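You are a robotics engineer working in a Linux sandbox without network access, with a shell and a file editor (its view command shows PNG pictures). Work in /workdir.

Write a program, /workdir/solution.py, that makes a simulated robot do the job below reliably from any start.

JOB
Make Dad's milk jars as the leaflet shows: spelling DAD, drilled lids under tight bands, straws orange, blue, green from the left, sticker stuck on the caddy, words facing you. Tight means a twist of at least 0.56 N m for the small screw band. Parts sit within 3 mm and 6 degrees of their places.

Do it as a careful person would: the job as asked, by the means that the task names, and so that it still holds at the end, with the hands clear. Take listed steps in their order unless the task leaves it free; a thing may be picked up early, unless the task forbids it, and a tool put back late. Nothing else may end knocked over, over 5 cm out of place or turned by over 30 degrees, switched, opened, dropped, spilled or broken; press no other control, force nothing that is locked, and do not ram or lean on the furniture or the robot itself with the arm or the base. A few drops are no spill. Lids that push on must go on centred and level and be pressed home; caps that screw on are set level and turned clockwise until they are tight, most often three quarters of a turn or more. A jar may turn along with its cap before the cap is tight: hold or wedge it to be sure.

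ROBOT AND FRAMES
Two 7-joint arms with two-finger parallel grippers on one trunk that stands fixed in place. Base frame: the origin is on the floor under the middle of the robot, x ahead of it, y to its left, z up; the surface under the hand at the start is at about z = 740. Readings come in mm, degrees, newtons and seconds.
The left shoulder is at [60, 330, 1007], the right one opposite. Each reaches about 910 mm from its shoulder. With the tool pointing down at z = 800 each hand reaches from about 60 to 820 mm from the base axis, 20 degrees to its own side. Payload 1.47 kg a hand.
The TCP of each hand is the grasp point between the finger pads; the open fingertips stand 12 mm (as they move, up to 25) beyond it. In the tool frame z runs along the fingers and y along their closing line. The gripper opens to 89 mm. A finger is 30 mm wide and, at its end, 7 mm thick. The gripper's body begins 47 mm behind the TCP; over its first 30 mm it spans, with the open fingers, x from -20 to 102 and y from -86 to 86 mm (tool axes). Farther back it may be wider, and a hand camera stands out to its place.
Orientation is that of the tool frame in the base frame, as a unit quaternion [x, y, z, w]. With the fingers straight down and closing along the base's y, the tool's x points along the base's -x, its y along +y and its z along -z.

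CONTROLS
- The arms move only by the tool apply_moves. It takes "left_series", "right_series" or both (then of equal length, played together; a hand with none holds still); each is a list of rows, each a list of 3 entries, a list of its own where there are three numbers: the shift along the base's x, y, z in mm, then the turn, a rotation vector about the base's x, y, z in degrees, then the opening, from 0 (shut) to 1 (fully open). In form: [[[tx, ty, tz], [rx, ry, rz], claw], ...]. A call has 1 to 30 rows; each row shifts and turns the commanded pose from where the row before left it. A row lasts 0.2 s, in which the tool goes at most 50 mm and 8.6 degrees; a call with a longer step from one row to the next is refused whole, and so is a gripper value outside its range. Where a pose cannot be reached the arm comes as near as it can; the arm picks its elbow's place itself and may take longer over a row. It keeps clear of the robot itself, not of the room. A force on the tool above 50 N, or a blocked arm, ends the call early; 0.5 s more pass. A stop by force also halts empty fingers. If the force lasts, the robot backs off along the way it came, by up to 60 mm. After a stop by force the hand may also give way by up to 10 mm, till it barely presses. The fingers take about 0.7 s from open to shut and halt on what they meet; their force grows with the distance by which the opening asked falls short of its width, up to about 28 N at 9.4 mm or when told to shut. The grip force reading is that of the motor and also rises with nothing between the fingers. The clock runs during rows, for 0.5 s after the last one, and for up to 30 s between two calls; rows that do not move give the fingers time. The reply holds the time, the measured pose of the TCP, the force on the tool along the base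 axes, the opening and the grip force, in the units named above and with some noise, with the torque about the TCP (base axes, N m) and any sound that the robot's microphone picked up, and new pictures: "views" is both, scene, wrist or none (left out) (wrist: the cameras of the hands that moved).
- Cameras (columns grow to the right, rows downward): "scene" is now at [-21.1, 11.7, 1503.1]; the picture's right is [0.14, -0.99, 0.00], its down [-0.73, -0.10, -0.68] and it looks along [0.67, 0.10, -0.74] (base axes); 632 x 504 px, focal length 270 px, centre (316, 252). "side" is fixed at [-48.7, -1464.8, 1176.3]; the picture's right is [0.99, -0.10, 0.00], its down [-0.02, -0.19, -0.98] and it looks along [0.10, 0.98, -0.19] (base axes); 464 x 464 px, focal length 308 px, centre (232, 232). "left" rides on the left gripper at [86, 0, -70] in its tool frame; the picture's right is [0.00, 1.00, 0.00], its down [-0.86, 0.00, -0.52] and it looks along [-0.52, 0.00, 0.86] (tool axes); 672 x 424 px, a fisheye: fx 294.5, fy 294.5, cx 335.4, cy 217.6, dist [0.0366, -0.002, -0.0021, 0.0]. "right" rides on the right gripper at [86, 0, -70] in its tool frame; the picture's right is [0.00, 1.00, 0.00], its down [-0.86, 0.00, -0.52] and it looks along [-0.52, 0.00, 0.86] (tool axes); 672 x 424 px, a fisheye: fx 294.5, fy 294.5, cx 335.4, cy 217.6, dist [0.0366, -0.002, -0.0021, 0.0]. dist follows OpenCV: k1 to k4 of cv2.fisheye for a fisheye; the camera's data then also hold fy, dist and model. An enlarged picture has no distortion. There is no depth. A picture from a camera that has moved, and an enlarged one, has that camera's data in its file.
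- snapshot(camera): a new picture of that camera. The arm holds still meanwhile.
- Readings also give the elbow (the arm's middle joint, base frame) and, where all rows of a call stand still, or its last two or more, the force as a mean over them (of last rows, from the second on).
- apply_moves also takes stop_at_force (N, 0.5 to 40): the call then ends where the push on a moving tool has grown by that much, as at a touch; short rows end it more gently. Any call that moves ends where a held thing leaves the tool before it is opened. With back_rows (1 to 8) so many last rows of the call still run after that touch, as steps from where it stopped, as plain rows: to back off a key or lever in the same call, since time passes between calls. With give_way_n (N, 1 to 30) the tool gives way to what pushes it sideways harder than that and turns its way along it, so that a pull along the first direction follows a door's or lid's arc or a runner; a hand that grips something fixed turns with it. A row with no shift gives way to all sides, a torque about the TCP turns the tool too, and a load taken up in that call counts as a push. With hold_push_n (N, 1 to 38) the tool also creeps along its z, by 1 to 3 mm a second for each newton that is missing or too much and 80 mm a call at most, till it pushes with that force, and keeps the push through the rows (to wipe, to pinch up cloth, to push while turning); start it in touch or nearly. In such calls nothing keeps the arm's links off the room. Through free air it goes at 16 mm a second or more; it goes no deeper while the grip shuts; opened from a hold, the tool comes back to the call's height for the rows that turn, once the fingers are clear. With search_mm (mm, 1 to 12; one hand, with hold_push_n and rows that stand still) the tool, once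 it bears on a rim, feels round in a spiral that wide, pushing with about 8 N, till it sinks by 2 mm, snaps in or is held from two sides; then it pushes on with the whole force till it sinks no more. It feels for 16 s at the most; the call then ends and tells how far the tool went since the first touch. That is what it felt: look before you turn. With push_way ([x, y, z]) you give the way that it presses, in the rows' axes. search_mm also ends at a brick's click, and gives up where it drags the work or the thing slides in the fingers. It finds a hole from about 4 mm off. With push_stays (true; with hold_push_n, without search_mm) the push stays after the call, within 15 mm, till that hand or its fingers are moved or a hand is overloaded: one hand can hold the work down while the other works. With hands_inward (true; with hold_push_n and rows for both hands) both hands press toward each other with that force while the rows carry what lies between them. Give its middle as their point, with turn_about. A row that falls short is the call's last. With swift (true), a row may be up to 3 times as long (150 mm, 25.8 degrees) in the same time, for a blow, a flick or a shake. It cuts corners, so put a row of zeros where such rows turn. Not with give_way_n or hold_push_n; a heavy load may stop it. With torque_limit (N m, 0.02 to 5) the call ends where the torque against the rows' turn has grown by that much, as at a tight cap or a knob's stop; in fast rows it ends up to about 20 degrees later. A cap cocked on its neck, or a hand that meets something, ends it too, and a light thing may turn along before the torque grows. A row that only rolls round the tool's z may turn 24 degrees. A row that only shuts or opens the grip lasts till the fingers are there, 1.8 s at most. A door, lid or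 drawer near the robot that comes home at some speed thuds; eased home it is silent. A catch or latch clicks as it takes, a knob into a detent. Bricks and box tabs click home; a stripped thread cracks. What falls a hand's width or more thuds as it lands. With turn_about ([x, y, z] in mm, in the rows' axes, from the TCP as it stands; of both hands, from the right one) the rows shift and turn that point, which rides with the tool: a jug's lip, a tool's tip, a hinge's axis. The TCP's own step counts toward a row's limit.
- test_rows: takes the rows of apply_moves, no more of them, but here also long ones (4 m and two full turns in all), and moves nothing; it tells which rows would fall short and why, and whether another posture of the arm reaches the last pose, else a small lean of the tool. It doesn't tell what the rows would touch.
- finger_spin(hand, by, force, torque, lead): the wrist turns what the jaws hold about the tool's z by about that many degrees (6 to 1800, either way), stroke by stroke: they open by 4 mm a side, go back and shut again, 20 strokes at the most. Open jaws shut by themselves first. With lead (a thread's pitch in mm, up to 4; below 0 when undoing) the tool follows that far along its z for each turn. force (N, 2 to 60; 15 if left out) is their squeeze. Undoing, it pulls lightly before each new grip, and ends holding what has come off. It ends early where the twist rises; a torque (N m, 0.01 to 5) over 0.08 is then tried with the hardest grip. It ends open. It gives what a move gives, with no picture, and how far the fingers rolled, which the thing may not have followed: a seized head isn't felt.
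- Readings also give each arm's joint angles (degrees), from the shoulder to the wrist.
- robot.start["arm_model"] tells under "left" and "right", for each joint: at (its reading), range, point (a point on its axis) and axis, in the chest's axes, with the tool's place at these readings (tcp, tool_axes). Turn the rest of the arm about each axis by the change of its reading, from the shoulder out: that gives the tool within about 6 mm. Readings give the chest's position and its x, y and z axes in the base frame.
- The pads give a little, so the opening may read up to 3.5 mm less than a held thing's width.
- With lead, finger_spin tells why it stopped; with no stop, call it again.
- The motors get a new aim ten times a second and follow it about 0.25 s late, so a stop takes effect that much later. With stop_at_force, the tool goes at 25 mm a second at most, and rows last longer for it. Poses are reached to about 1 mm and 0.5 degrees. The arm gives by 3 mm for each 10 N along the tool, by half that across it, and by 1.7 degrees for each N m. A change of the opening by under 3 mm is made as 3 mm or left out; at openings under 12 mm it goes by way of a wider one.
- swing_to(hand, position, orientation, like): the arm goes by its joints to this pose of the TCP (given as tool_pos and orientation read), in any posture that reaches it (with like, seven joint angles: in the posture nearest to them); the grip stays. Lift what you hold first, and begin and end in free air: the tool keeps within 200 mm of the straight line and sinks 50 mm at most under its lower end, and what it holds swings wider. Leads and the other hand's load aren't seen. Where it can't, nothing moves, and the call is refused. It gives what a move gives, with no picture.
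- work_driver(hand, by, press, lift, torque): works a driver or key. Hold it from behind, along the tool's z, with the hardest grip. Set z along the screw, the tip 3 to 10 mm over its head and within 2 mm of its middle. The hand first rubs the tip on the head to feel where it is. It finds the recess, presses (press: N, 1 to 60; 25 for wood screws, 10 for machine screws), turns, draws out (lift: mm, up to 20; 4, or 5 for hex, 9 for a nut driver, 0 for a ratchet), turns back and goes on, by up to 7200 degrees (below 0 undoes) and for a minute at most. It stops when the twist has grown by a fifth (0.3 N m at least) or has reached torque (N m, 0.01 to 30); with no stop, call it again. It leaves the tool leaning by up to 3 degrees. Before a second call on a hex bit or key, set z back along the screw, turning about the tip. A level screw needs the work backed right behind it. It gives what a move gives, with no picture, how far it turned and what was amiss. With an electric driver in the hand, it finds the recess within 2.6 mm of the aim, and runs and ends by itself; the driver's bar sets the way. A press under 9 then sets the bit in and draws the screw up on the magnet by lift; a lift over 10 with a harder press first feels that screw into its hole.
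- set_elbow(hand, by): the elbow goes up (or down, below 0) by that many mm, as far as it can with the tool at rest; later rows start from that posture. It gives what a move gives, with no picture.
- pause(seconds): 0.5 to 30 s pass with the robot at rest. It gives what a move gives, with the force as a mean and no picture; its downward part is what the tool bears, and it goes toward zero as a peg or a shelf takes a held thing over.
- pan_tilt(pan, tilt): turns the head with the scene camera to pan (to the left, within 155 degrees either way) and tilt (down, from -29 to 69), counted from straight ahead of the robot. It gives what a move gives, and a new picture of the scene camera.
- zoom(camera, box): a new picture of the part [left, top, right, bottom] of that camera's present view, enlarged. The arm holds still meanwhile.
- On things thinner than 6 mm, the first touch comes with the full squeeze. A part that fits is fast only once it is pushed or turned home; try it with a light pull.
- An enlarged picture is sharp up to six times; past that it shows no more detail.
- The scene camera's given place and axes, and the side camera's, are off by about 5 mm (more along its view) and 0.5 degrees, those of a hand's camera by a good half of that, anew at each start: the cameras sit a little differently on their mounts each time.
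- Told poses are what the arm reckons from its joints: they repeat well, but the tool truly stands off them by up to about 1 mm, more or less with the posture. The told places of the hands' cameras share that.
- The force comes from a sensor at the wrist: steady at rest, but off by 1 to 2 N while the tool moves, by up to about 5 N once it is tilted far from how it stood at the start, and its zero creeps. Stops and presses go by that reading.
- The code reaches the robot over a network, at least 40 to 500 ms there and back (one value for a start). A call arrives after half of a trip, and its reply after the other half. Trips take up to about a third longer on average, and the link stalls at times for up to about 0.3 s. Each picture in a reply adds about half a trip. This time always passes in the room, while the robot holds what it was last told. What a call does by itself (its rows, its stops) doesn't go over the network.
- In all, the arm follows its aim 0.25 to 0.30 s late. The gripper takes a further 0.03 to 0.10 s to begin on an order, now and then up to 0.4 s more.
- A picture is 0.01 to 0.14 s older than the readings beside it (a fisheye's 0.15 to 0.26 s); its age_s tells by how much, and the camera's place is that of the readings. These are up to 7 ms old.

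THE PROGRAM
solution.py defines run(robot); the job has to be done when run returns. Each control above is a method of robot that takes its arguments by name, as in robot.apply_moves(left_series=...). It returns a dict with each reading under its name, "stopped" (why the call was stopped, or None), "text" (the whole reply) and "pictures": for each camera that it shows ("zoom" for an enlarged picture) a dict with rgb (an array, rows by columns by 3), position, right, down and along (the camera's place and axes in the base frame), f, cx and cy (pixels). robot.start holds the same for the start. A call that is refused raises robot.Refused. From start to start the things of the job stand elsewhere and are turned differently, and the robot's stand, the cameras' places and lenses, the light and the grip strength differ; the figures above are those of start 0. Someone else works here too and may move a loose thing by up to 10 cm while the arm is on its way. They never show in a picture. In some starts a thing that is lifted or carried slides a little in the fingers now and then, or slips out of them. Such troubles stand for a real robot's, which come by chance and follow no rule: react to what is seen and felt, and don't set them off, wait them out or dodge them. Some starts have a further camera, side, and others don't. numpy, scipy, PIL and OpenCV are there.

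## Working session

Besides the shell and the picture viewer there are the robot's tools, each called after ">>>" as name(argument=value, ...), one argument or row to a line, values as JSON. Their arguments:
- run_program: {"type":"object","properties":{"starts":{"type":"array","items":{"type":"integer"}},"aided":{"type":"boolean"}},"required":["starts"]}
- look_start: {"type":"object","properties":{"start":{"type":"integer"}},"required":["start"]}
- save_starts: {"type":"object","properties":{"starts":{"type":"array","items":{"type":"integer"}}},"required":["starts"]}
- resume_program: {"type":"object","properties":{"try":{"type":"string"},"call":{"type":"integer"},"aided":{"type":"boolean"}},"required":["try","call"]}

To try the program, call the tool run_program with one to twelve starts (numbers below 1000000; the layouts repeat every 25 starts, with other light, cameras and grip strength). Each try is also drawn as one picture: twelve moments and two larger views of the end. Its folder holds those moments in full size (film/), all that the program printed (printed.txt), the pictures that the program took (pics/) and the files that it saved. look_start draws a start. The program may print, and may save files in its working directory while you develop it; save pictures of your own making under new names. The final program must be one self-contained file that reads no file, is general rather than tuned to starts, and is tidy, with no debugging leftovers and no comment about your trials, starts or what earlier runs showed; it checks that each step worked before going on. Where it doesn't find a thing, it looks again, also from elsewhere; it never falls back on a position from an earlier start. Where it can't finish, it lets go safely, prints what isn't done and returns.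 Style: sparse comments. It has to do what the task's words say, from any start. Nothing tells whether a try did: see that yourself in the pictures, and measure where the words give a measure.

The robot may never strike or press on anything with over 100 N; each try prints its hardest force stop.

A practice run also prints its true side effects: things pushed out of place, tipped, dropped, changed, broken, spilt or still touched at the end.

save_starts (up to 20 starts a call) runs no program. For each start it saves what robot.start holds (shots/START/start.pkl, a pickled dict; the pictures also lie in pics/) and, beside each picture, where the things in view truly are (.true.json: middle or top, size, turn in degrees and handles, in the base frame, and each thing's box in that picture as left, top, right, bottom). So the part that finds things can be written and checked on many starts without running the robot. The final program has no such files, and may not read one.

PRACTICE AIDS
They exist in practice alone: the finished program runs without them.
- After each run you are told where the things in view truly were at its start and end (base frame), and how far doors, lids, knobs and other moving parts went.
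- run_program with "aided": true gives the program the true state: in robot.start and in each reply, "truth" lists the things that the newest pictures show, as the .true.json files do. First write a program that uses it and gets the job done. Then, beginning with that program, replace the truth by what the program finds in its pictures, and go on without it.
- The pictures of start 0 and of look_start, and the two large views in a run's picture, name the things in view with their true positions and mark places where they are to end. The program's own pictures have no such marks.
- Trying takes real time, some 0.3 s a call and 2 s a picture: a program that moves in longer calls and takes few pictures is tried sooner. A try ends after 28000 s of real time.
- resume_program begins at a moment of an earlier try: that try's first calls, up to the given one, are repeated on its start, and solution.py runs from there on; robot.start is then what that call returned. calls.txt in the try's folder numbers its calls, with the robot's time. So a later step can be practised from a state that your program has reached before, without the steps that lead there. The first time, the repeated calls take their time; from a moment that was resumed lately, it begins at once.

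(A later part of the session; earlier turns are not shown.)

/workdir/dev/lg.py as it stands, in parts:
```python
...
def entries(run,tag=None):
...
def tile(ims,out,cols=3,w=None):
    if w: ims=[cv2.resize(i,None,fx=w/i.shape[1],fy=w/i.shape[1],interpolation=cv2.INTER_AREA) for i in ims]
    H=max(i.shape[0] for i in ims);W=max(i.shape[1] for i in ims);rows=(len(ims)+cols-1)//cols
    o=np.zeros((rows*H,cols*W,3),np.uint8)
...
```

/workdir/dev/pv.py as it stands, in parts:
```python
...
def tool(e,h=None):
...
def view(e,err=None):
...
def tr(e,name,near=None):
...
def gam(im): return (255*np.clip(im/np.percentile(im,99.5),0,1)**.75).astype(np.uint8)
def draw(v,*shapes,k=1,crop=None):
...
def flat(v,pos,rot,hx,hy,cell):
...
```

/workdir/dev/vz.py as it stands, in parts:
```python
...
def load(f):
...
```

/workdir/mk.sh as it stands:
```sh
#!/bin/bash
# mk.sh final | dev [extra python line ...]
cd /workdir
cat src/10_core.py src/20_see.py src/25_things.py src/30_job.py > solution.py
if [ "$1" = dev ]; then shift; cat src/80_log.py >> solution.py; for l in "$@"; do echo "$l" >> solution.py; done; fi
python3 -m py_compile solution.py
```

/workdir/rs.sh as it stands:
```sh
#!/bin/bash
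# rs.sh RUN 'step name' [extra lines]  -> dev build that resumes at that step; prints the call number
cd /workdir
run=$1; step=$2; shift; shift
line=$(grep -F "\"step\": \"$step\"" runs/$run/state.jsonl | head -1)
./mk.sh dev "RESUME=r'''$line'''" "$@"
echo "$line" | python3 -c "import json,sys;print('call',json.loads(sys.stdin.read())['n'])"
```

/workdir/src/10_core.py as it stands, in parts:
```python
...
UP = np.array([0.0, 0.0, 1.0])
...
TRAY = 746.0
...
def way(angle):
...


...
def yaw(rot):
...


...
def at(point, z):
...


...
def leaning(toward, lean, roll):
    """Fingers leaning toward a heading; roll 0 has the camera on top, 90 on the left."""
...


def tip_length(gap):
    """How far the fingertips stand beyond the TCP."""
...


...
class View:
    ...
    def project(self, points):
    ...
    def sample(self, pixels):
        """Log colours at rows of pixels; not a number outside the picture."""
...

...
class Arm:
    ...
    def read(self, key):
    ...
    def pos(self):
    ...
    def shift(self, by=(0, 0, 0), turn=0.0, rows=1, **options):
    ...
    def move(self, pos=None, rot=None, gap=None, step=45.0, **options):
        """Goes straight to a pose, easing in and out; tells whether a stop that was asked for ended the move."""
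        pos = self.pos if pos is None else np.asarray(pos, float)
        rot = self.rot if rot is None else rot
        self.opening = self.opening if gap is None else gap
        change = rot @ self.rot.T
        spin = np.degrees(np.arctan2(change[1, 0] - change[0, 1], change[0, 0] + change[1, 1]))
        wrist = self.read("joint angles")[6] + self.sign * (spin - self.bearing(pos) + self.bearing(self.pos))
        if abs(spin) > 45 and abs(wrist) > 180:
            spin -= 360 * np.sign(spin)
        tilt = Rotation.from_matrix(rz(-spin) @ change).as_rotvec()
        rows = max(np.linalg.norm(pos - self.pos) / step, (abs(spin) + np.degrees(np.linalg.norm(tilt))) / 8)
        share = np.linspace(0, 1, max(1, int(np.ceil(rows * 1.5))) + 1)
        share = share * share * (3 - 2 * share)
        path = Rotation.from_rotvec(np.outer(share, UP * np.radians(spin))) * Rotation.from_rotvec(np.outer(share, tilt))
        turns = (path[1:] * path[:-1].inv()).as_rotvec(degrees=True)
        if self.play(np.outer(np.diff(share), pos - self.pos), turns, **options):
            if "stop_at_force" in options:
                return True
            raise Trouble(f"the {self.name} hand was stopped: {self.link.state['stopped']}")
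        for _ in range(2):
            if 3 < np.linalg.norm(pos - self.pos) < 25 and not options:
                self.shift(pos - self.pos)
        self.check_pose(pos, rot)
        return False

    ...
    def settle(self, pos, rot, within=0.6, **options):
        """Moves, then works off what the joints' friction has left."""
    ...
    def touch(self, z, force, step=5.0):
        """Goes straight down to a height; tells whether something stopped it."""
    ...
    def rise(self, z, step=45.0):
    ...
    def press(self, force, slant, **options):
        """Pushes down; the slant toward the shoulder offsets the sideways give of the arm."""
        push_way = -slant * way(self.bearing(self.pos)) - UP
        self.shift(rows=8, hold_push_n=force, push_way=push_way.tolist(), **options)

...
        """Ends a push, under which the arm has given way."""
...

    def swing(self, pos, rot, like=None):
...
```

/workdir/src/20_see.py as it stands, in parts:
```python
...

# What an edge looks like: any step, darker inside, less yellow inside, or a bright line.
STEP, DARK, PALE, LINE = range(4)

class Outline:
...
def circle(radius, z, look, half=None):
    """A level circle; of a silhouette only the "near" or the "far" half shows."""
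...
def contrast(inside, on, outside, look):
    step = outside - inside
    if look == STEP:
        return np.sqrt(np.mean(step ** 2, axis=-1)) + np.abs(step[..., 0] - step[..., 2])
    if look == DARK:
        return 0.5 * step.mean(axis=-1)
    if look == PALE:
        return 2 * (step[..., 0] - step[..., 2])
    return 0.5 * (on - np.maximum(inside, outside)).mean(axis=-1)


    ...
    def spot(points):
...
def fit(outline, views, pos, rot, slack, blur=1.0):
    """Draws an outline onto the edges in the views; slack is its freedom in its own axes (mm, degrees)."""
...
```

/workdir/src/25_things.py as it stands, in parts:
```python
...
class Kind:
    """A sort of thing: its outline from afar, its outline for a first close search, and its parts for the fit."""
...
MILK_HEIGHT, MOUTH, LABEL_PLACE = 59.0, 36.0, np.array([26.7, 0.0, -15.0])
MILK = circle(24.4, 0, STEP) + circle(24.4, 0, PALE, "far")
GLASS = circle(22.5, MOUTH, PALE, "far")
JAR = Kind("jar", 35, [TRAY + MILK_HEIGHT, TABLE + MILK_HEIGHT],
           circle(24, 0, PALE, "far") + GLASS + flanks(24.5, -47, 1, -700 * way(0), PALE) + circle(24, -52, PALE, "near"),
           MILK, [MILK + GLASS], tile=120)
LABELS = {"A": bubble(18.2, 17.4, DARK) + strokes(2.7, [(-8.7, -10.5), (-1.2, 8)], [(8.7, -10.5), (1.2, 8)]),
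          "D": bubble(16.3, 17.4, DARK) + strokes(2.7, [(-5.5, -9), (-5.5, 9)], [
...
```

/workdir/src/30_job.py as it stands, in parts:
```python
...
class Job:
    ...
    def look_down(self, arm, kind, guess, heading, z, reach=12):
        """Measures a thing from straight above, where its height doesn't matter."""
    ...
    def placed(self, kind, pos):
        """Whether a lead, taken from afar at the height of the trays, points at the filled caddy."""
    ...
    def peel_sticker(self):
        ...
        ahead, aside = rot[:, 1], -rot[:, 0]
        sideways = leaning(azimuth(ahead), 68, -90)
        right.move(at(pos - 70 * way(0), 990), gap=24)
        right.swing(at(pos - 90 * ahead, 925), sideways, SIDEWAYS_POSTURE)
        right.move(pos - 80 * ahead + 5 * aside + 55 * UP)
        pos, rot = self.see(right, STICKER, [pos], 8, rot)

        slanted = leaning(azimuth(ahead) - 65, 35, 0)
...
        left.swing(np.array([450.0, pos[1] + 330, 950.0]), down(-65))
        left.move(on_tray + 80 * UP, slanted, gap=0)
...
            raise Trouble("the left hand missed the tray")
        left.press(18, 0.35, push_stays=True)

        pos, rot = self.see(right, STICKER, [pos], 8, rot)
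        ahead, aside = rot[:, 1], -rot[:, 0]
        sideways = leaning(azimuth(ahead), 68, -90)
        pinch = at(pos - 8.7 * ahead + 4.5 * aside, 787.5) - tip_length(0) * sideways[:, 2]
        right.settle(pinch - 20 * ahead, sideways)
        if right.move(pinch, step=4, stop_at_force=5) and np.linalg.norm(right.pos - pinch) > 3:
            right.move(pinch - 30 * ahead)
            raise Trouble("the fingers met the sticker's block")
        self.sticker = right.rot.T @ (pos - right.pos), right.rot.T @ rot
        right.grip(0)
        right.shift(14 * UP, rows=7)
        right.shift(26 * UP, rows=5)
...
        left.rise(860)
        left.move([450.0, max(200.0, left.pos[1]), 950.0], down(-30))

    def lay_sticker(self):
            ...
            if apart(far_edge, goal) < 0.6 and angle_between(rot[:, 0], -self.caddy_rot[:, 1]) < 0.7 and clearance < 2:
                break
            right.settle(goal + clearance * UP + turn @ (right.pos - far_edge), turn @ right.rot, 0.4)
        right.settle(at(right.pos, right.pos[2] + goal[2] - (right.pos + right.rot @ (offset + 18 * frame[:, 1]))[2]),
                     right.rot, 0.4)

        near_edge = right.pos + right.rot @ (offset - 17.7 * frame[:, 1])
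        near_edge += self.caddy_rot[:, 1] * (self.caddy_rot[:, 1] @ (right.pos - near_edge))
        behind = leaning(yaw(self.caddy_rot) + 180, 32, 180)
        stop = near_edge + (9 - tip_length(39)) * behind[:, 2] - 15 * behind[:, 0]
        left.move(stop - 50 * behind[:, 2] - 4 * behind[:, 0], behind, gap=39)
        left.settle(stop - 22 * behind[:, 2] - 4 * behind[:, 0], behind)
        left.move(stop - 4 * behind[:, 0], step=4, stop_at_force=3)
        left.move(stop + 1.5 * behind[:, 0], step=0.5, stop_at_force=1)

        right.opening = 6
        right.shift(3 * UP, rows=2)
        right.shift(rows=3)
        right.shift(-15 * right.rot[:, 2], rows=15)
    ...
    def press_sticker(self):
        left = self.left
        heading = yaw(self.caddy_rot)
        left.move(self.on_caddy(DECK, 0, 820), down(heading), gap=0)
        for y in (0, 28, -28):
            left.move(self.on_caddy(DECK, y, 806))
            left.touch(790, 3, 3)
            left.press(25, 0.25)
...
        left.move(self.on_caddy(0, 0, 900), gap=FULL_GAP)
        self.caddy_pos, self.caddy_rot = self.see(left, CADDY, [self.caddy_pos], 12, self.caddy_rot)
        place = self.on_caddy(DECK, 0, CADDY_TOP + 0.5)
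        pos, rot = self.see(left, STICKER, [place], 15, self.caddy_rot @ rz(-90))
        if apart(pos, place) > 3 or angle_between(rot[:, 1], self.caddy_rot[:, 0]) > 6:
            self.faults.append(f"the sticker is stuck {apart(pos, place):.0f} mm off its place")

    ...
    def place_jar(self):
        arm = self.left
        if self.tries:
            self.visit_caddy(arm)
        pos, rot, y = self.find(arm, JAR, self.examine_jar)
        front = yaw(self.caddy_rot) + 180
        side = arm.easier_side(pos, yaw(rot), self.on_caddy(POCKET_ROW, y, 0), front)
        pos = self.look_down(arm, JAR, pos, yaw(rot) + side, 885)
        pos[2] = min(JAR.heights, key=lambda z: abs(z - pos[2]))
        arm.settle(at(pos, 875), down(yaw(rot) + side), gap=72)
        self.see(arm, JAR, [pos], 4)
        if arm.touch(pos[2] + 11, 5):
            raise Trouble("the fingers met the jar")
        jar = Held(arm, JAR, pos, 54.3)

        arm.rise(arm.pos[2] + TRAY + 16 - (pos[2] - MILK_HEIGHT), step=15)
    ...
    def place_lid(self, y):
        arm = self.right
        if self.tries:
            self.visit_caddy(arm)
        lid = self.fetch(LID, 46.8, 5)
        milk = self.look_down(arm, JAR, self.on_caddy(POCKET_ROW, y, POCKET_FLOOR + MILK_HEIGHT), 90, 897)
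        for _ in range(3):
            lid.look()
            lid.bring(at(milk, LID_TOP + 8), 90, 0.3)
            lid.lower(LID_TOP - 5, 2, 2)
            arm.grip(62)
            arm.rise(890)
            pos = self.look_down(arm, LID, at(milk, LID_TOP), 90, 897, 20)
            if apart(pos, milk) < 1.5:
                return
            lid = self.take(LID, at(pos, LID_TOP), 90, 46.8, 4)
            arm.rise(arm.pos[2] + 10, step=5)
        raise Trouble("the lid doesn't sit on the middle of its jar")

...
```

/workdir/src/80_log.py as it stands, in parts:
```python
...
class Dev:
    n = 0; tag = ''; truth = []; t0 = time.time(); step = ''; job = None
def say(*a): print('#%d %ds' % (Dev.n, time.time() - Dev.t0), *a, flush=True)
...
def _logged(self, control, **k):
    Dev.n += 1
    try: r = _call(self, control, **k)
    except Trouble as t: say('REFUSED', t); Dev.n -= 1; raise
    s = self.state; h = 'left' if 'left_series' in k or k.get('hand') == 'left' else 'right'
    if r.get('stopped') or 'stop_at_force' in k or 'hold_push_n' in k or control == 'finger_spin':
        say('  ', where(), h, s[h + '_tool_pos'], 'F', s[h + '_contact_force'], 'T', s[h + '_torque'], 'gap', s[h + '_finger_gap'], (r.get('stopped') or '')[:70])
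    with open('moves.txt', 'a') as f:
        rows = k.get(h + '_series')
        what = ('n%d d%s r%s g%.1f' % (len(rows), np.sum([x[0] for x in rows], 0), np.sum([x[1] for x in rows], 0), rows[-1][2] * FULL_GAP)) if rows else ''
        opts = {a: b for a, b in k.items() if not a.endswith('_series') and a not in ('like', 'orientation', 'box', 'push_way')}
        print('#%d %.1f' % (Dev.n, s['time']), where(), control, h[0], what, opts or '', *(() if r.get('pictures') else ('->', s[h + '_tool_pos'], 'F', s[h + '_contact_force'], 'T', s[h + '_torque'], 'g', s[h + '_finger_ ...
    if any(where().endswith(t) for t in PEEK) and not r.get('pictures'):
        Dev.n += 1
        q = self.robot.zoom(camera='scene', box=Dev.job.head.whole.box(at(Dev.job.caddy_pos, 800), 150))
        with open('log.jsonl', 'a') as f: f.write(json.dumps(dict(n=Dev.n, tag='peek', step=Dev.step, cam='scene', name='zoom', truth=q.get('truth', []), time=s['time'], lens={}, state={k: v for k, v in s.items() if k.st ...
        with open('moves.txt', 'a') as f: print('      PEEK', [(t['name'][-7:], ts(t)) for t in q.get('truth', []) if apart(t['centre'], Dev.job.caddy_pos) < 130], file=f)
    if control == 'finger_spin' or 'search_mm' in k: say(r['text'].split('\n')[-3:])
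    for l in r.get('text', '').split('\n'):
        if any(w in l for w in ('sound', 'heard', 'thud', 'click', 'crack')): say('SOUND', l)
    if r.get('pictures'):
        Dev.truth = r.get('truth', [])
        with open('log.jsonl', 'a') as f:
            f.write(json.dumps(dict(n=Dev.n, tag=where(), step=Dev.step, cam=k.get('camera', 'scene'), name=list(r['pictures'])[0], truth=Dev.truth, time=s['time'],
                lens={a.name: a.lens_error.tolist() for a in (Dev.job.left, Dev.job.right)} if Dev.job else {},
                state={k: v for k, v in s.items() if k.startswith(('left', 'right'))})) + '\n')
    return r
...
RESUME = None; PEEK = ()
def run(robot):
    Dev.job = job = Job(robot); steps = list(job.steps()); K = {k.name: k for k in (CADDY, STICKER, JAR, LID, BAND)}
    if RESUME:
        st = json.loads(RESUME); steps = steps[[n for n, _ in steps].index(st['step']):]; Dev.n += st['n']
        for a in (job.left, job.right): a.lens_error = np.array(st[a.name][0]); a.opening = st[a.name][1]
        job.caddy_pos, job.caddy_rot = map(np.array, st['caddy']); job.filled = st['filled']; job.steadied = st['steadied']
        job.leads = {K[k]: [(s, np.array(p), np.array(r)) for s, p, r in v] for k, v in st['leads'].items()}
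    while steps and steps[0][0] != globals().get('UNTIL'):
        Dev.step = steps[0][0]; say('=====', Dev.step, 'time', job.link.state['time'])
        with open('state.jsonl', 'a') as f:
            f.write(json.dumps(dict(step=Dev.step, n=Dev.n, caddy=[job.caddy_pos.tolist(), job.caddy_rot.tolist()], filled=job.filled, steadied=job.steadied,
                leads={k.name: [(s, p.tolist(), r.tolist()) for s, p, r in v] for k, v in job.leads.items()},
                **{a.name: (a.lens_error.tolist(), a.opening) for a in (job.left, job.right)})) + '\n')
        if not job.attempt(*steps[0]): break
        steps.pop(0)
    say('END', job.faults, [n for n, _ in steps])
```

```bash
cd /workdir && python3 - <<'E'
p='src/10_core.py';s=open(p).read()
s=s.replace("""        self.shift(rows=8, hold_push_n=force, push_way=push_way.tolist(), **options)
""","""        self.shift(rows=8, hold_push_n=force, push_way=push_way.tolist(), **options)

    def let_up(self):
        \"\"\"Ends a push, under which the arm has given way.\"\"\"
        self.shift(22 * UP, rows=3)
""")
s=s.replace("""        if 3 < np.linalg.norm(pos - self.pos) < 25 and not options:
            self.shift(pos - self.pos)
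""","""        for _ in range(2):
            if 3 < np.linalg.norm(pos - self.pos) < 25 and not options:
                self.shift(pos - self.pos)
""")
open(p,'w').write(s)
p='src/30_job.py';s=open(p).read()
s=s.replace("on_tray = at(pos + 6 * ahead + 71 * aside, TRAY) - tip_length(0) * slanted[:, 2]","on_tray = at(pos + 6 * ahead + 71 * aside, TRAY + 8.6) - tip_length(0) * slanted[:, 2]")
s=s.replace("left.settle(on_tray + 14 * UP, slanted, 1.5)","left.settle(on_tray + 10 * UP, slanted, 1.5)")
s=s.replace("if not left.touch(on_tray[2] - 5, 4, 3) or left.pos[2] > on_tray[2] + 9:","if not left.touch(on_tray[2] - 10, 4, 3) or left.pos[2] > on_tray[2] + 4:")
s=s.replace("        left.shift(20 * UP, rows=2)\n","        left.let_up()\n")
s=s.replace("""            left.press(25, 0.25)
            left.rise(806)
""","""            left.press(25, 0.25)
            left.let_up()
""")
open(p,'w').write(s)
E
python3 -c "
import json,glob
t=json.load(open(glob.glob('/workdir/shots/0/pics/*scene.true.json')[0]))
print([x for x in (t if isinstance(t,list) else t['things']) if 'sticker' in x['name']])"
./mk.sh dev 'TRIES=1'
```

```text
[{'name': 'speech bubble sticker', 'centre': [568.0, -252.0, 786.0], 'size': [84.0, 38.0, 0.0], 'yaw': -90.0, 'tilt': 0, 'foot_top_z': [786.0, 787.0], 'box': [409, 272, 435, 284]}]
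```

>>> run_program(
  starts=[10,6],
  aided=true,
)

```text
start 10: the program ran to its end; ended at 208 s after 136 calls; force stops 0; side effects: none; picture: runs/033_start10/film.png
truly, at the start (base frame, mm): oak jar caddy middle [579.0, 67.0, 757.0], turned 25.0 degrees; small mason jar middle [592.0, 362.0, 793.0], turned -91.0 degrees; small drilled lid middle [660.0, -135.0, 759.0], turned -90.0 degrees; striped straw middle [756.0, 338.0, 825.0], turned -91.0 degrees; small mason jar middle [604.0, 268.0, 793.0], turned -91.0 degrees; small drilled lid middle [660.0, -227.0, 759.0], turned -90.0 degrees; striped straw middle [759.0, 458.0, 825.0], turned -91.0 degrees; small mason jar middle [584.0, 454.0, 793.0], turned 79.0 degrees; small drilled lid middle [660.0, -319.0, 759.0], turned -90.0 degrees; striped straw middle [758.0, 398.0, 825.0], turned -91.0 degrees; speech bubble sticker middle [570.0, -210.0, 786.0], turned -90.0 degrees; small screw band middle [747.0, -135.0, 753.0], turned -90.0 degrees; small screw band middle [747.0, -319.0, 753.0], turned -90.0 degrees; small screw band middle [747.0, -227.0, 753.0], turned -90.0 degrees; lid tray middle [655.0, -230.0, 763.0], turned -90.0 degrees; jar tray middle [652.0, 360.0, 760.0], turned -91.0 degrees
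truly, at the end (base frame, mm): oak jar caddy middle [428.0, -7.0, 757.0], turned -90.0 degrees; small mason jar middle [592.0, 362.0, 793.0], turned -91.0 degrees; small drilled lid middle [660.0, -135.0, 759.0], turned -90.0 degrees; striped straw middle [756.0, 338.0, 825.0], turned -91.0 degrees; small mason jar middle [604.0, 268.0, 793.0], turned -91.0 degrees; small drilled lid middle [660.0, -227.0, 759.0], turned -90.0 degrees; striped straw middle [759.0, 458.0, 825.0], turned -91.0 degrees; small mason jar middle [584.0, 454.0, 793.0], turned 79.0 degrees; small drilled lid middle [660.0, -319.0, 759.0], turned -90.0 degrees; striped straw middle [758.0, 398.0, 825.0], turned -91.0 degrees; speech bubble sticker middle [394.0, -6.0, 774.0], turned -86.0 degrees; small screw band middle [747.0, -135.0, 753.0], turned -90.0 degrees; small screw band middle [747.0, -319.0, 753.0], turned -90.0 degrees; small screw band middle [747.0, -227.0, 753.0], turned -90.0 degrees
5] yaw -90.4 tilt 22.6 true [396.0, -8.0] yaw -90 tilt 22 z [779.0, 795.0]
#80 226s stick_sticker.lay_sticker.see sticker 0.74 [393.98  -7.75 782.84] yaw -90.4 tilt 22.6 true [395.0, -8.0] yaw -90 tilt 22 z [776.0, 791.0]
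#92 243s    stick_sticker.lay_sticker left [368.6, -1.3, 811.5] F [-0.6, 0.0, 0.3] T [0.03, -0.12, -0.01] gap 38.5 
#93 247s    stick_sticker.lay_sticker left [372.3, -1.1, 809.7] F [-1.3, 0.0, 0.7] T [0.03, -0.17, -0.03] gap 38.5 stopped in row 15 (left hand): the force on the tool changed by as muc
#106 268s    stick_sticker.press_sticker left [392.8, -7.8, 802.9] F [-0.5, 0.0, 0.4] T [0.01, -0.07, 0.0] gap 0.0 stopped in row 4 (left hand): the force on the tool changed by as much
#107 272s    stick_sticker.press_sticker left [391.9, -7.1, 798.9] F [-5.3, 5.9, 27.8] T [0.15, 0.23, -0.03] gap 0.0 
#110 276s    stick_sticker.press_sticker left [393.3, 20.2, 799.1] F [-0.7, 0.3, 1.0] T [-0.01, -0.09, 0.0] gap 0.0 stopped in row 6 (left hand): the force on the tool changed by as much
#111 280s    stick_sticker.press_sticker left [393.2, 20.3, 798.6] F [-5.4, 5.0, 27.3] T [0.1, 0.16, -0.02] gap 0.0 
#114 285s    stick_sticker.press_sticker left [392.2, -35.5, 799.1] F [-0.5, 0.2, 0.8] T [-0.01, -0.07, 0.02] gap 0.0 stopped in row 6 (left hand): the force on the tool changed by as much
#115 289s    stick_sticker.press_sticker left [392.1, -35.6, 798.7] F [-6.6, 6.6, 27.6] T [0.12, 0.15, 0.01] gap 0.0 
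#118 293s stick_sticker.press_sticker.see caddy 0.85 [426.18  -7.63 773.82] yaw -0.4 tilt 0.0 true [428.0, -7.0] yaw -90 tilt 0 z [740.0, 774.0]
#119 295s stick_sticker.press_sticker.see sticker 0.83 [393.1   -7.43 774.05] yaw -86.1 tilt 0.0 true [394.0, -6.0] yaw -86 tilt 0 z [774.0, 775.0]
#119 295s ===== jar 1 time 175.8
#123 301s survey jar 0.67(609,266) 0.54(597,361) 0.42(625,478)
#127 306s place_jar.examine_jar jar 0.69 [603.66 269.72 806.04] yaw 0.0 tilt 0.0 true [604.0, 268.0] yaw -91 tilt 0 z [746.0, 841.0]
#127 307s place_jar.examine_jar read_label 0.81 A yaw 178.6
#130 318s place_jar.look_down.see jar 0.32 [601.19 271.02 807.54] yaw 0.0 tilt 0.0 true [604.0, 268.0] yaw -91 tilt 0 z [746.0, 841.0]
#130 318s TROUBLE place_jar.look_down.see the jar is not where it was
jar 1: the jar is not where it was
#136 326s END [] ['jar 1', 'jar 2', 'jar 3', 'lid 1', 'lid 2', 'lid 3', 'band 1', 'tightening band 1', 'band 2', 'tightening band 2', 'band 3', 'tightening band 3', 'the green straw', 'the blue straw', 'the orange straw', 'the last look']

start 6: the program ran to its end; ended at 199 s after 122 calls; force stops 0; side effects: none; picture: runs/033_start6/film.png
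truly, at the start (base frame, mm): oak jar caddy middle [609.0, -78.0, 757.0], turned -85.0 degrees; small mason jar middle [595.0, 220.0, 793.0], turned -90.0 degrees; small drilled lid middle [656.0, -289.0, 759.0], turned -92.0 degrees; striped straw middle [760.0, 200.0, 825.0], turned -90.0 degrees; small mason jar middle [610.0, 127.0, 793.0], turned -90.0 degrees; small drilled lid middle [653.0, -380.0, 759.0], turned -92.0 degrees; striped straw middle [760.0, 320.0, 825.0], turned -90.0 degrees; small mason jar middle [577.0, 322.0, 793.0], turned 111.0 degrees; small drilled lid middle [650.0, -472.0, 759.0], turned -92.0 degrees; striped straw middle [760.0, 260.0, 825.0], turned -90.0 degrees; speech bubble sticker middle [563.0, -361.0, 786.0], turned -92.0 degrees; small screw band middle [743.0, -291.0, 753.0], turned -92.0 degrees; small screw band middle [737.0, -475.0, 753.0], turned -92.0 degrees; small screw band middle [740.0, -383.0, 753.0], turned -92.0 degrees; lid tray middle [648.0, -383.0, 763.0], turned -92.0 degrees; jar tray middle [655.0, 220.0, 760.0], turned -90.0 degrees
truly, at the end (base frame, mm): oak jar caddy middle [428.0, -5.0, 757.0], turned -90.0 degrees; small mason jar middle [595.0, 220.0, 793.0], turned -90.0 degrees; small drilled lid middle [654.0, -285.0, 759.0], turned -92.0 degrees; striped straw middle [760.0, 200.0, 825.0], turned -90.0 degrees; small mason jar middle [610.0, 127.0, 793.0], turned -90.0 degrees; small drilled lid middle [651.0, -377.0, 759.0], turned -92.0 degrees; striped straw middle [760.0, 320.0, 825.0], turned -90.0 degrees; small mason jar middle [577.0, 322.0, 793.0], turned 111.0 degrees; small drilled lid middle [648.0, -469.0, 759.0], turned -92.0 degrees; striped straw middle [760.0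, 260.0, 825.0], turned -90.0 degrees; speech bubble sticker middle [393.0, -3.0, 774.0], turned -87.0 degrees; small screw band middle [741.0, -288.0, 753.0], turned -92.0 degrees; small screw band middle [735.0, -472.0, 753.0], turned -92.0 degrees; small screw band middle [738.0, -380.0, 753.0], turned -92.0 degrees; lid tray middle [646.0, -380.0, 763.0], turned -92.0 degrees
-90.0 tilt 22.3 true [395.0, -5.0] yaw -89 tilt 22 z [776.0, 793.0]
#73 222s stick_sticker.lay_sticker.see sticker 0.73 [396.03  -4.19 785.95] yaw -90.1 tilt 22.6 true [395.0, -5.0] yaw -89 tilt 22 z [778.0, 794.0]
#78 232s    stick_sticker.lay_sticker left [371.2, 1.5, 811.3] F [-0.7, 0.8, -0.2] T [-0.1, -0.07, 0.06] gap 38.6 
#79 236s    stick_sticker.lay_sticker left [373.1, 1.6, 810.2] F [-1.1, 0.6, -0.2] T [-0.08, -0.07, 0.04] gap 38.6 stopped in row 9 (left hand): the force on the tool changed by as much
#92 259s    stick_sticker.press_sticker left [395.3, -4.1, 799.1] F [0.2, 0.3, 0.4] T [-0.04, 0.03, -0.01] gap 0.0 stopped in row 6 (left hand): the force on the tool changed by as much
#93 262s    stick_sticker.press_sticker left [395.1, -4.2, 798.9] F [-5.5, 7.5, 27.8] T [0.14, 0.28, -0.07] gap 0.0 
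#96 266s    stick_sticker.press_sticker left [395.3, 24.6, 799.2] F [-0.2, 0.3, 0.6] T [-0.01, 0.01, 0.0] gap 0.0 stopped in row 6 (left hand): the force on the tool changed by as much
#97 270s    stick_sticker.press_sticker left [395.2, 24.7, 798.7] F [-5.5, 5.1, 28.1] T [0.12, 0.31, 0.0] gap 0.0 
#100 275s    stick_sticker.press_sticker left [394.7, -32.1, 799.3] F [-0.1, 0.2, 0.4] T [0.01, 0.02, 0.0] gap 0.0 stopped in row 6 (left hand): the force on the tool changed by as much
#101 279s    stick_sticker.press_sticker left [394.7, -32.2, 798.8] F [-5.4, 6.8, 28.5] T [0.15, 0.27, -0.05] gap 0.0 
#104 284s stick_sticker.press_sticker.see caddy 0.84 [429.    -4.43 774.41] yaw -0.0 tilt 0.0 true [428.0, -5.0] yaw -90 tilt 0 z [740.0, 774.0]
#105 286s stick_sticker.press_sticker.see sticker 0.82 [394.34  -3.28 774.52] yaw -86.9 tilt 0.0 true [393.0, -3.0] yaw -87 tilt 0 z [774.0, 775.0]
#105 286s ===== jar 1 time 165.7
#109 293s survey jar 0.58(610,139) 0.46(612,352) 0.46(598,236) 0.43(568,328)
#113 300s place_jar.examine_jar jar 0.57 [608.42 127.03 806.96] yaw 0.0 tilt 0.0 true [610.0, 127.0] yaw -90 tilt 0 z [746.0, 841.0]
#113 301s place_jar.examine_jar read_label 0.67 A yaw -179.7
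#116 311s place_jar.look_down.see jar 0.35 [608.75 127.42 808.41] yaw 0.0 tilt 0.0 true [610.0, 127.0] yaw -90 tilt 0 z [746.0, 841.0]
#116 311s TROUBLE place_jar.look_down.see the jar is not where it was
jar 1: the jar is not where it was
#122 318s END [] ['jar 1', 'jar 2', 'jar 3', 'lid 1', 'lid 2', 'lid 3', 'band 1', 'tightening band 1', 'band 2', 'tightening band 2', 'band 3', 'tightening band 3', 'the green straw', 'the blue straw', 'the orange straw', 'the last look']
```

```bash
cd /workdir && cat > dev/t7.py <<'E'
exec(open('/workdir/dev/pv.py').read())
def V(e):
    return view(e,{k:np.array(v) for k,v in e['lens'].items()})
if __name__=='__main__':
    ims=[]
    for r in ('033_start10','033_start6'):
        for tag in ('place_jar.examine_jar','place_jar.look_down.see'):
            e=entries(r,tag)[0];v=V(e);p,R=tool(e)
            t=tr(e,'mason',p)[0];c=at(t['centre'],805)
            print(t,v.origin,[fit(o,[v],c,np.eye(3),np.array([3,3,2,0,0,0]),1.5)[:2] for o in (MILK,GLASS)])
            ims+=[gam(v.rgb),draw(v,(MILK+GLASS).placed(c))]
    tile(ims,'pics/m.png',4,400)
E
python3 dev/t7.py
```

```text
{'name': 'small mason jar', 'centre': [604.0, 268.0, 793.0], 'size': [54.0, 54.0, 95.0], 'yaw': -91.0, 'tilt': 0, 'foot_top_z': [746.0, 841.0]} [517.01 310.97 952.67] [(0.6851307953738859, array([603.78, 269.74, 805.8 ])), (0.783223666960357, array([605.14, 268.96, 804.7 ]))]
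{'name': 'small mason jar', 'centre': [592.0, 362.0, 793.0], 'size': [54.0, 54.0, 95.0], 'yaw': -91.0, 'tilt': 0, 'foot_top_z': [746.0, 841.0]} [604.41 261.17 952.97] [(0.0, array([592., 362., 805.])), (0.0, array([592., 362., 805.]))]
{'name': 'small mason jar', 'centre': [610.0, 127.0, 793.0], 'size': [54.0, 54.0, 95.0], 'yaw': -90.0, 'tilt': 0, 'foot_top_z': [746.0, 841.0]} [534.48 201.08 954.7 ] [(0.5797949036829644, array([608.68, 126.68, 806.22])), (0.6274353518705862, array([610.26, 125.59, 805.11]))]
{'name': 'small mason jar', 'centre': [595.0, 220.0, 793.0], 'size': [54.0, 54.0, 95.0], 'yaw': -90.0, 'tilt': 0, 'foot_top_z': [746.0, 841.0]} [609.82 120.09 954.12] [(0.0, array([595., 220., 805.])), (0.0, array([595., 220., 805.]))]
```

View /workdir/pics/m.png

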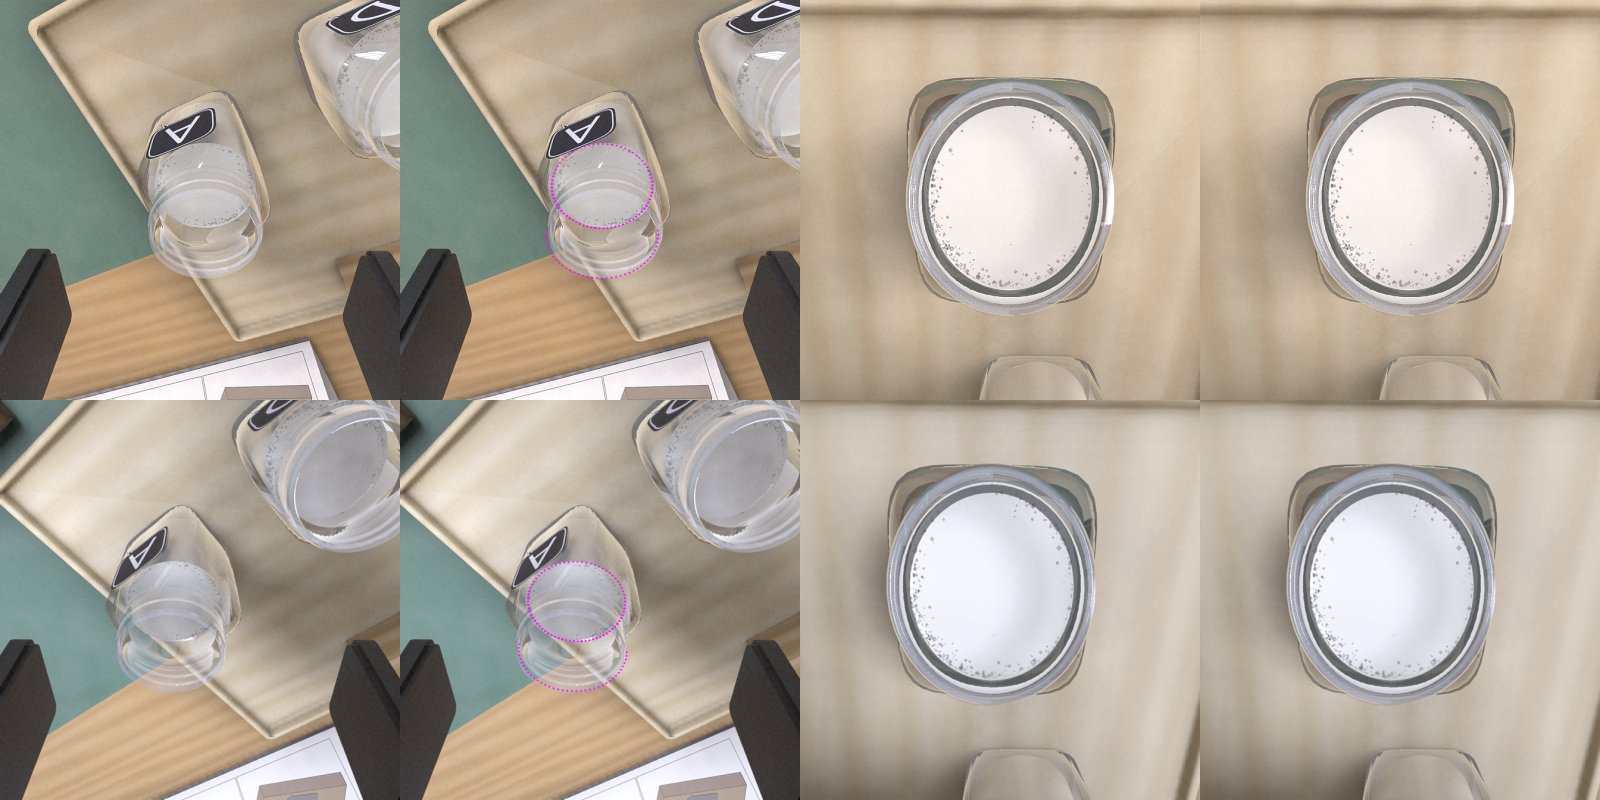

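```bash
cd /workdir && cat > dev/t8.py <<'E'
exec(open('/workdir/dev/t7.py').read().split("if __name__")[0])
ims=[]
for r in ('033_start10','033_start6'):
    e=entries(r,'place_jar.look_down.see')[0];v=V(e)
    t=tr(e,'mason',v.origin)[0];c=at(t['centre'],841)
    for rad in (17.3,19,21,22.5,23.5): print(rad,fit(circle(rad,0,STEP),[v],c,np.eye(3),np.array([2,2,0,0,0,0]),1.0)[:2])
    s,c,_=fit(circle(17.5,0,STEP),[v],c,np.eye(3),np.array([2,2,0,0,0,0]),1.0)
    rs=np.arange(14,30,.25);a=np.linspace(0,6.28,180)
    P=c+rs[:,None,None]*np.stack([np.cos(a),np.sin(a),0*a],-1)[None]
    S=v.sample(v.project(P)).mean(-1)
    print(' '.join('%.2f:%.2f'%(x,y) for x,y in zip(rs,np.median(S,1))))
    im=gam(flat(v,c,np.eye(3),35,35,.1));ims.append(im)
tile(ims,'pics/m.png',2,600)
E
python3 dev/t8.py
```

```text
17.3 (0.599498058947881, array([603.13, 267.81, 841.  ]))
19 (0.5430353607648248, array([603.09, 269.62, 841.  ]))
21 (0.5787432264423842, array([603.95, 267.33, 841.  ]))
22.5 (0.6183734405375594, array([603.02, 268.85, 841.  ]))
23.5 (0.4277683442498278, array([605.25, 266.47, 841.  ]))
14.00:5.09 14.25:5.09 14.50:5.08 14.75:5.08 15.00:5.08 15.25:5.08 15.50:5.07 15.75:5.06 16.00:5.06 16.25:5.05 16.50:5.03 16.75:5.02 17.00:5.01 17.25:5.01 17.50:4.98 17.75:4.54 18.00:4.37 18.25:4.35 18.50:4.32 18.75:4.23 19.00:4.21 19.25:4.50 19.50:4.63 19.75:4.72 20.00:4.76 20.25:4.81 20.50:4.81 20.75:4.81 21.00:4.80 21.25:4.70 21.50:4.68 21.75:4.68 22.00:4.71 22.25:4.74 22.50:4.71 22.75:4.68 23.00:4.67 23.25:4.69 23.50:4.69 23.75:4.61 24.00:4.57 24.25:4.65 24.50:4.66 24.75:4.67 25.00:4.69 25.25:4.71 25.50:4.71 25.75:4.72 26.00:4.74 26.25:4.76 26.50:4.78 26.75:4.79 27.00:4.79 27.25:4.79 27.50:4.80 27.75:4.80 28.00:4.80 28.25:4.79 28.50:4.79 28.75:4.79 29.00:4.78 29.25:4.78 29.50:4.77 29.75:4.77
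17.3 (0.3874974941055775, array([609.59, 127.59, 841.  ]))
19 (0.5486887038208839, array([610.17, 126.69, 841.  ]))
21 (0.5709523242358827, array([610.43, 127.38, 841.  ]))
22.5 (0.6877710425055534, array([610.24, 126.15, 841.  ]))
23.5 (0.4568653072286268, array([609.73, 127.  , 841.  ]))
14.00:5.36 14.25:5.36 14.50:5.36 14.75:5.36 15.00:5.36 15.25:5.35 15.50:5.35 15.75:5.34 16.00:5.34 16.25:5.34 16.50:5.34 16.75:5.31 17.00:5.29 17.25:5.25 17.50:5.24 17.75:5.32 18.00:5.33 18.25:5.31 18.50:5.26 18.75:5.18 19.00:4.95 19.25:4.82 19.50:4.84 19.75:4.89 20.00:4.88 20.25:4.87 20.50:4.86 20.75:4.89 21.00:4.94 21.25:5.00 21.50:5.03 21.75:5.01 22.00:5.00 22.25:5.01 22.50:5.02 22.75:5.03 23.00:5.03 23.25:5.02 23.50:5.03 23.75:4.97 24.00:4.93 24.25:4.98 24.50:5.00 24.75:5.02 25.00:5.03 25.25:5.04 25.50:5.06 25.75:5.06 26.00:5.07 26.25:5.07 26.50:5.08 26.75:5.08 27.00:5.08 27.25:5.09 27.50:5.10 27.75:5.10 28.00:5.11 28.25:5.11 28.50:5.11 28.75:5.11 29.00:5.11 29.25:5.11 29.50:5.11 29.75:5.11
```

View /workdir/pics/m.png

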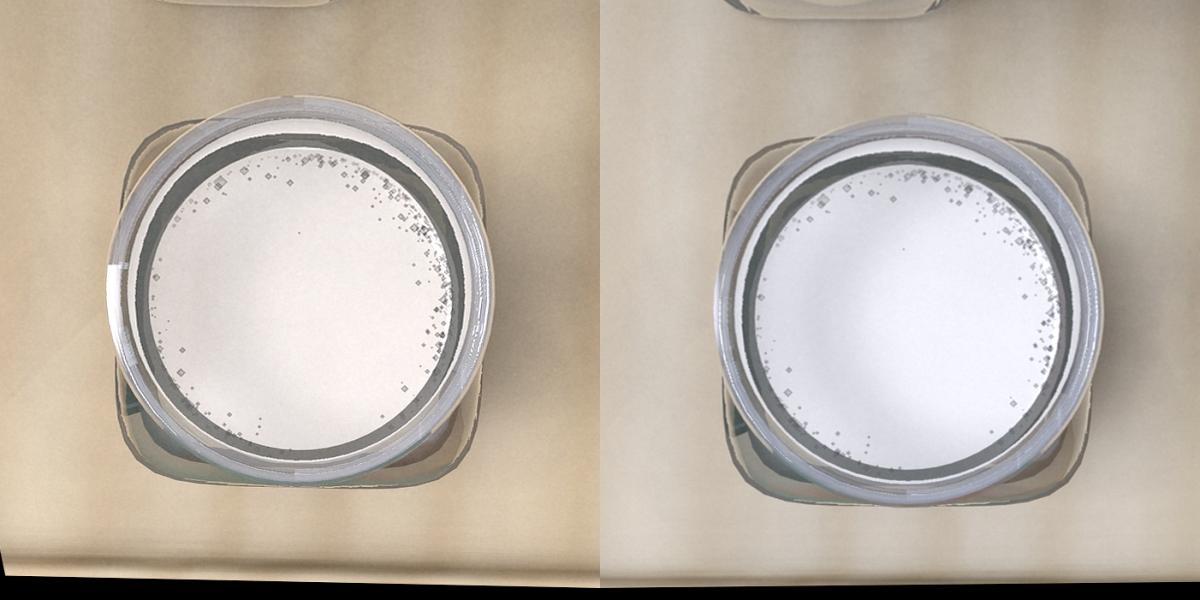

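```bash
cd /workdir && python3 - <<'E'
p='src/20_see.py';s=open(p).read()
s=s.replace("""# What an edge looks like: any step, darker inside, less yellow inside, or a bright line.
STEP, DARK, PALE, LINE = range(4)""","""# What an edge looks like: any step, darker inside, brighter inside, less yellow inside, or a bright line.
STEP, DARK, BRIGHT, PALE, LINE = range(5)""")
s=s.replace("""    if look == DARK:
        return 0.5 * step.mean(axis=-1)
""","""    if look in (DARK, BRIGHT):
        return step.mean(axis=-1) * (0.5 if look == DARK else -0.5)
""")
s="\n\n"+s
s=s.rstrip()+"\n"
open(p,'w').write(s)
p='src/25_things.py';s=open(p).read()
s=s.replace("""LABELS = {""","""BORE = circle(19.15, MOUTH, DARK) + circle(19.15, MOUTH - 9.6, BRIGHT)
JAR_FROM_ABOVE = Kind("jar", 26, JAR.heights, None, BORE, [BORE])
LABELS = {""",1)
s="\n\n"+s.lstrip()
open(p,'w').write(s)
p='src/30_job.py';s=open(p).read()
s=s.replace("pos = self.look_down(arm, JAR, pos,","pos = self.look_down(arm, JAR_FROM_ABOVE, pos,")
s=s.replace("milk = self.look_down(arm, JAR, self","milk = self.look_down(arm, JAR_FROM_ABOVE, self")
s=s.replace("""        behind = leaning(yaw(self.caddy_rot) + 180, 32, 180)
        stop = near_edge + (9 - tip_length(39)) * behind[:, 2] - 15 * behind[:, 0]
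""","""        # With its tail, the near edge bears as if it ran a little aslant.
        behind = leaning(yaw(self.caddy_rot) + 176.5, 32, 180)
        stop = near_edge + (9 - tip_length(39)) * behind[:, 2] - 15 * behind[:, 0]
""")
open(p,'w').write(s)
E
cat > dev/t8.py <<'E'
exec(open('/workdir/dev/t7.py').read().split("if __name__")[0])
for r in ('033_start10','033_start6'):
    e=entries(r,'place_jar.look_down.see')[0];v=V(e)
    t=tr(e,'mason',v.origin)[0];c=at(t['centre'],805)
    for d in ((0,0,0),(5,-6,0),(-4,3,-6)): print(t['centre'],JAR_FROM_ABOVE.spot(v,[c+d],np.eye(3),12)[:2])
E
python3 dev/t8.py; grep -n "lay_sticker  *apply_moves l" runs/033_start10/moves.txt runs/033_start6/moves.txt | cut -c1-250 | grep stop_at; ./rs.sh 033_start10 'jar 1' 'TRIES=1'
```

```text
[604.0, 268.0, 793.0] (0.6610445643412944, array([603.03, 268.7 , 806.02]))
[604.0, 268.0, 793.0] (0.6599618189767196, array([603.03, 268.71, 806.  ]))
[604.0, 268.0, 793.0] (0.6236518960193453, array([603.01, 268.8 , 805.62]))
[610.0, 127.0, 793.0] (0.691316392504108, array([610.2 , 125.78, 806.52]))
[610.0, 127.0, 793.0] (0.6906622842469363, array([610.2 , 125.78, 806.52]))
[610.0, 127.0, 793.0] (0.6784582512004161, array([610.21, 125.8 , 806.37]))
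runs/033_start10/moves.txt:92:#92 131.4 stick_sticker.lay_sticker apply_moves l n9 d[-12.03   0.67 -17.73] r[0. 0. 0.] g39.0 {'stop_at_force': 3} -> [368.6, -1.3, 811.5] F [-0.6, 0.0, 0.3] T [0.03, -0.12, -0.01] g 38.5 j [ 32  28   7 106  17  73  30]
runs/033_start10/moves.txt:93:#93 135.0 stick_sticker.lay_sticker apply_moves l n19 d[ 5.23  0.14 -3.05] r[0. 0. 0.] g39.0 {'stop_at_force': 1} -> [372.3, -1.1, 809.7] F [-1.3, 0.0, 0.7] T [0.03, -0.17, -0.03] g 38.5 j [ 32  29   7 105  17  73  29] s
runs/033_start6/moves.txt:78:#78 121.5 stick_sticker.lay_sticker apply_moves l n9 d[-11.39  -0.01 -18.69] r[0. 0. 0.] g39.0 {'stop_at_force': 3} -> [371.2, 1.5, 811.3] F [-0.7, 0.8, -0.2] T [-0.1, -0.07, 0.06] g 38.6 j [ 33  28   5 106  18  72  28] 
runs/033_start6/moves.txt:79:#79 123.9 stick_sticker.lay_sticker apply_moves l n18 d[ 4.98  0.07 -3.3 ] r[0. 0. 0.] g39.0 {'stop_at_force': 1} -> [373.1, 1.6, 810.2] F [-1.1, 0.6, -0.2] T [-0.08, -0.07, 0.04] g 38.6 j [ 33  29   5 106  17  72  28] st
call 119
```

```bash
cd /workdir && cat > rs.py <<'E'
#!/usr/bin/env python3
# rs.py RUN:step[,RUN:step] [extra lines] -> dev build that resumes at these steps
import sys,json,subprocess,os
os.chdir('/workdir');R=[]
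for spec in sys.argv[1].split(','):
    run,step=spec.split(':')
    st=[s for s in map(json.loads,open('runs/%s/state.jsonl'%run)) if s['step']==step][0]
    calls=[l.split() for l in open('runs/%s/calls.txt'%run)]
    st['time']=float([c for c in calls if c[0]==str(st['n'])][0][1]);R.append(st);print(run,step,'call',st['n'],'time',st['time'],st.get('t'))
subprocess.run(['./mk.sh','dev',"RESUME=r'''%s'''"%json.dumps(R)]+sys.argv[2:])
E
chmod +x rs.py; rm rs.sh; python3 - <<'E'
p='/workdir/src/80_log.py';s=open(p).read()
s=s.replace("st = json.loads(RESUME);","st = min(json.loads(RESUME), key=lambda s: abs(s['time'] - robot.start['time']));")
s=s.replace("dict(step=Dev.step, n=Dev.n, caddy","dict(step=Dev.step, n=Dev.n - Dev.peeks, t=job.link.state['time'], caddy")
s=s.replace("n = 0; tag = ''","n = 0; peeks = 0; tag = ''")
s=s.replace("        Dev.n += 1\n        q =","        Dev.n += 1; Dev.peeks += 0\n        q =")
open(p,'w').write(s)
E
./rs.py "033_start10:jar 1,033_start6:jar 1" TRIES=1; tail -3 runs/032_start10/calls.txt; head -3 runs/032_start10/calls.txt
```

```text
033_start10 jar 1 call 119 time 176.4 None
033_start6 jar 1 call 105 time 166.2 None
150 169.0 s apply_moves
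151 170.6 s apply_moves
152 173.0 s swing_to
1 0.1 s snapshot
2 0.3 s snapshot
3 1.6 s pan_tilt
```

```bash
cd /workdir && python3 - <<'E'
p='/workdir/src/80_log.py';s=open(p).read()
s=s.replace("def run(robot):\n","def run(robot):\n    if 'left_tool_pos' not in robot.start: robot.start = robot.pause(seconds=0.5); Dev.n += 1\n")
open(p,'w').write(s)
E
./rs.py "033_start10:jar 1,033_start6:jar 1" TRIES=1
```

```text
033_start10 jar 1 call 119 time 176.4 None
033_start6 jar 1 call 105 time 166.2 None
```

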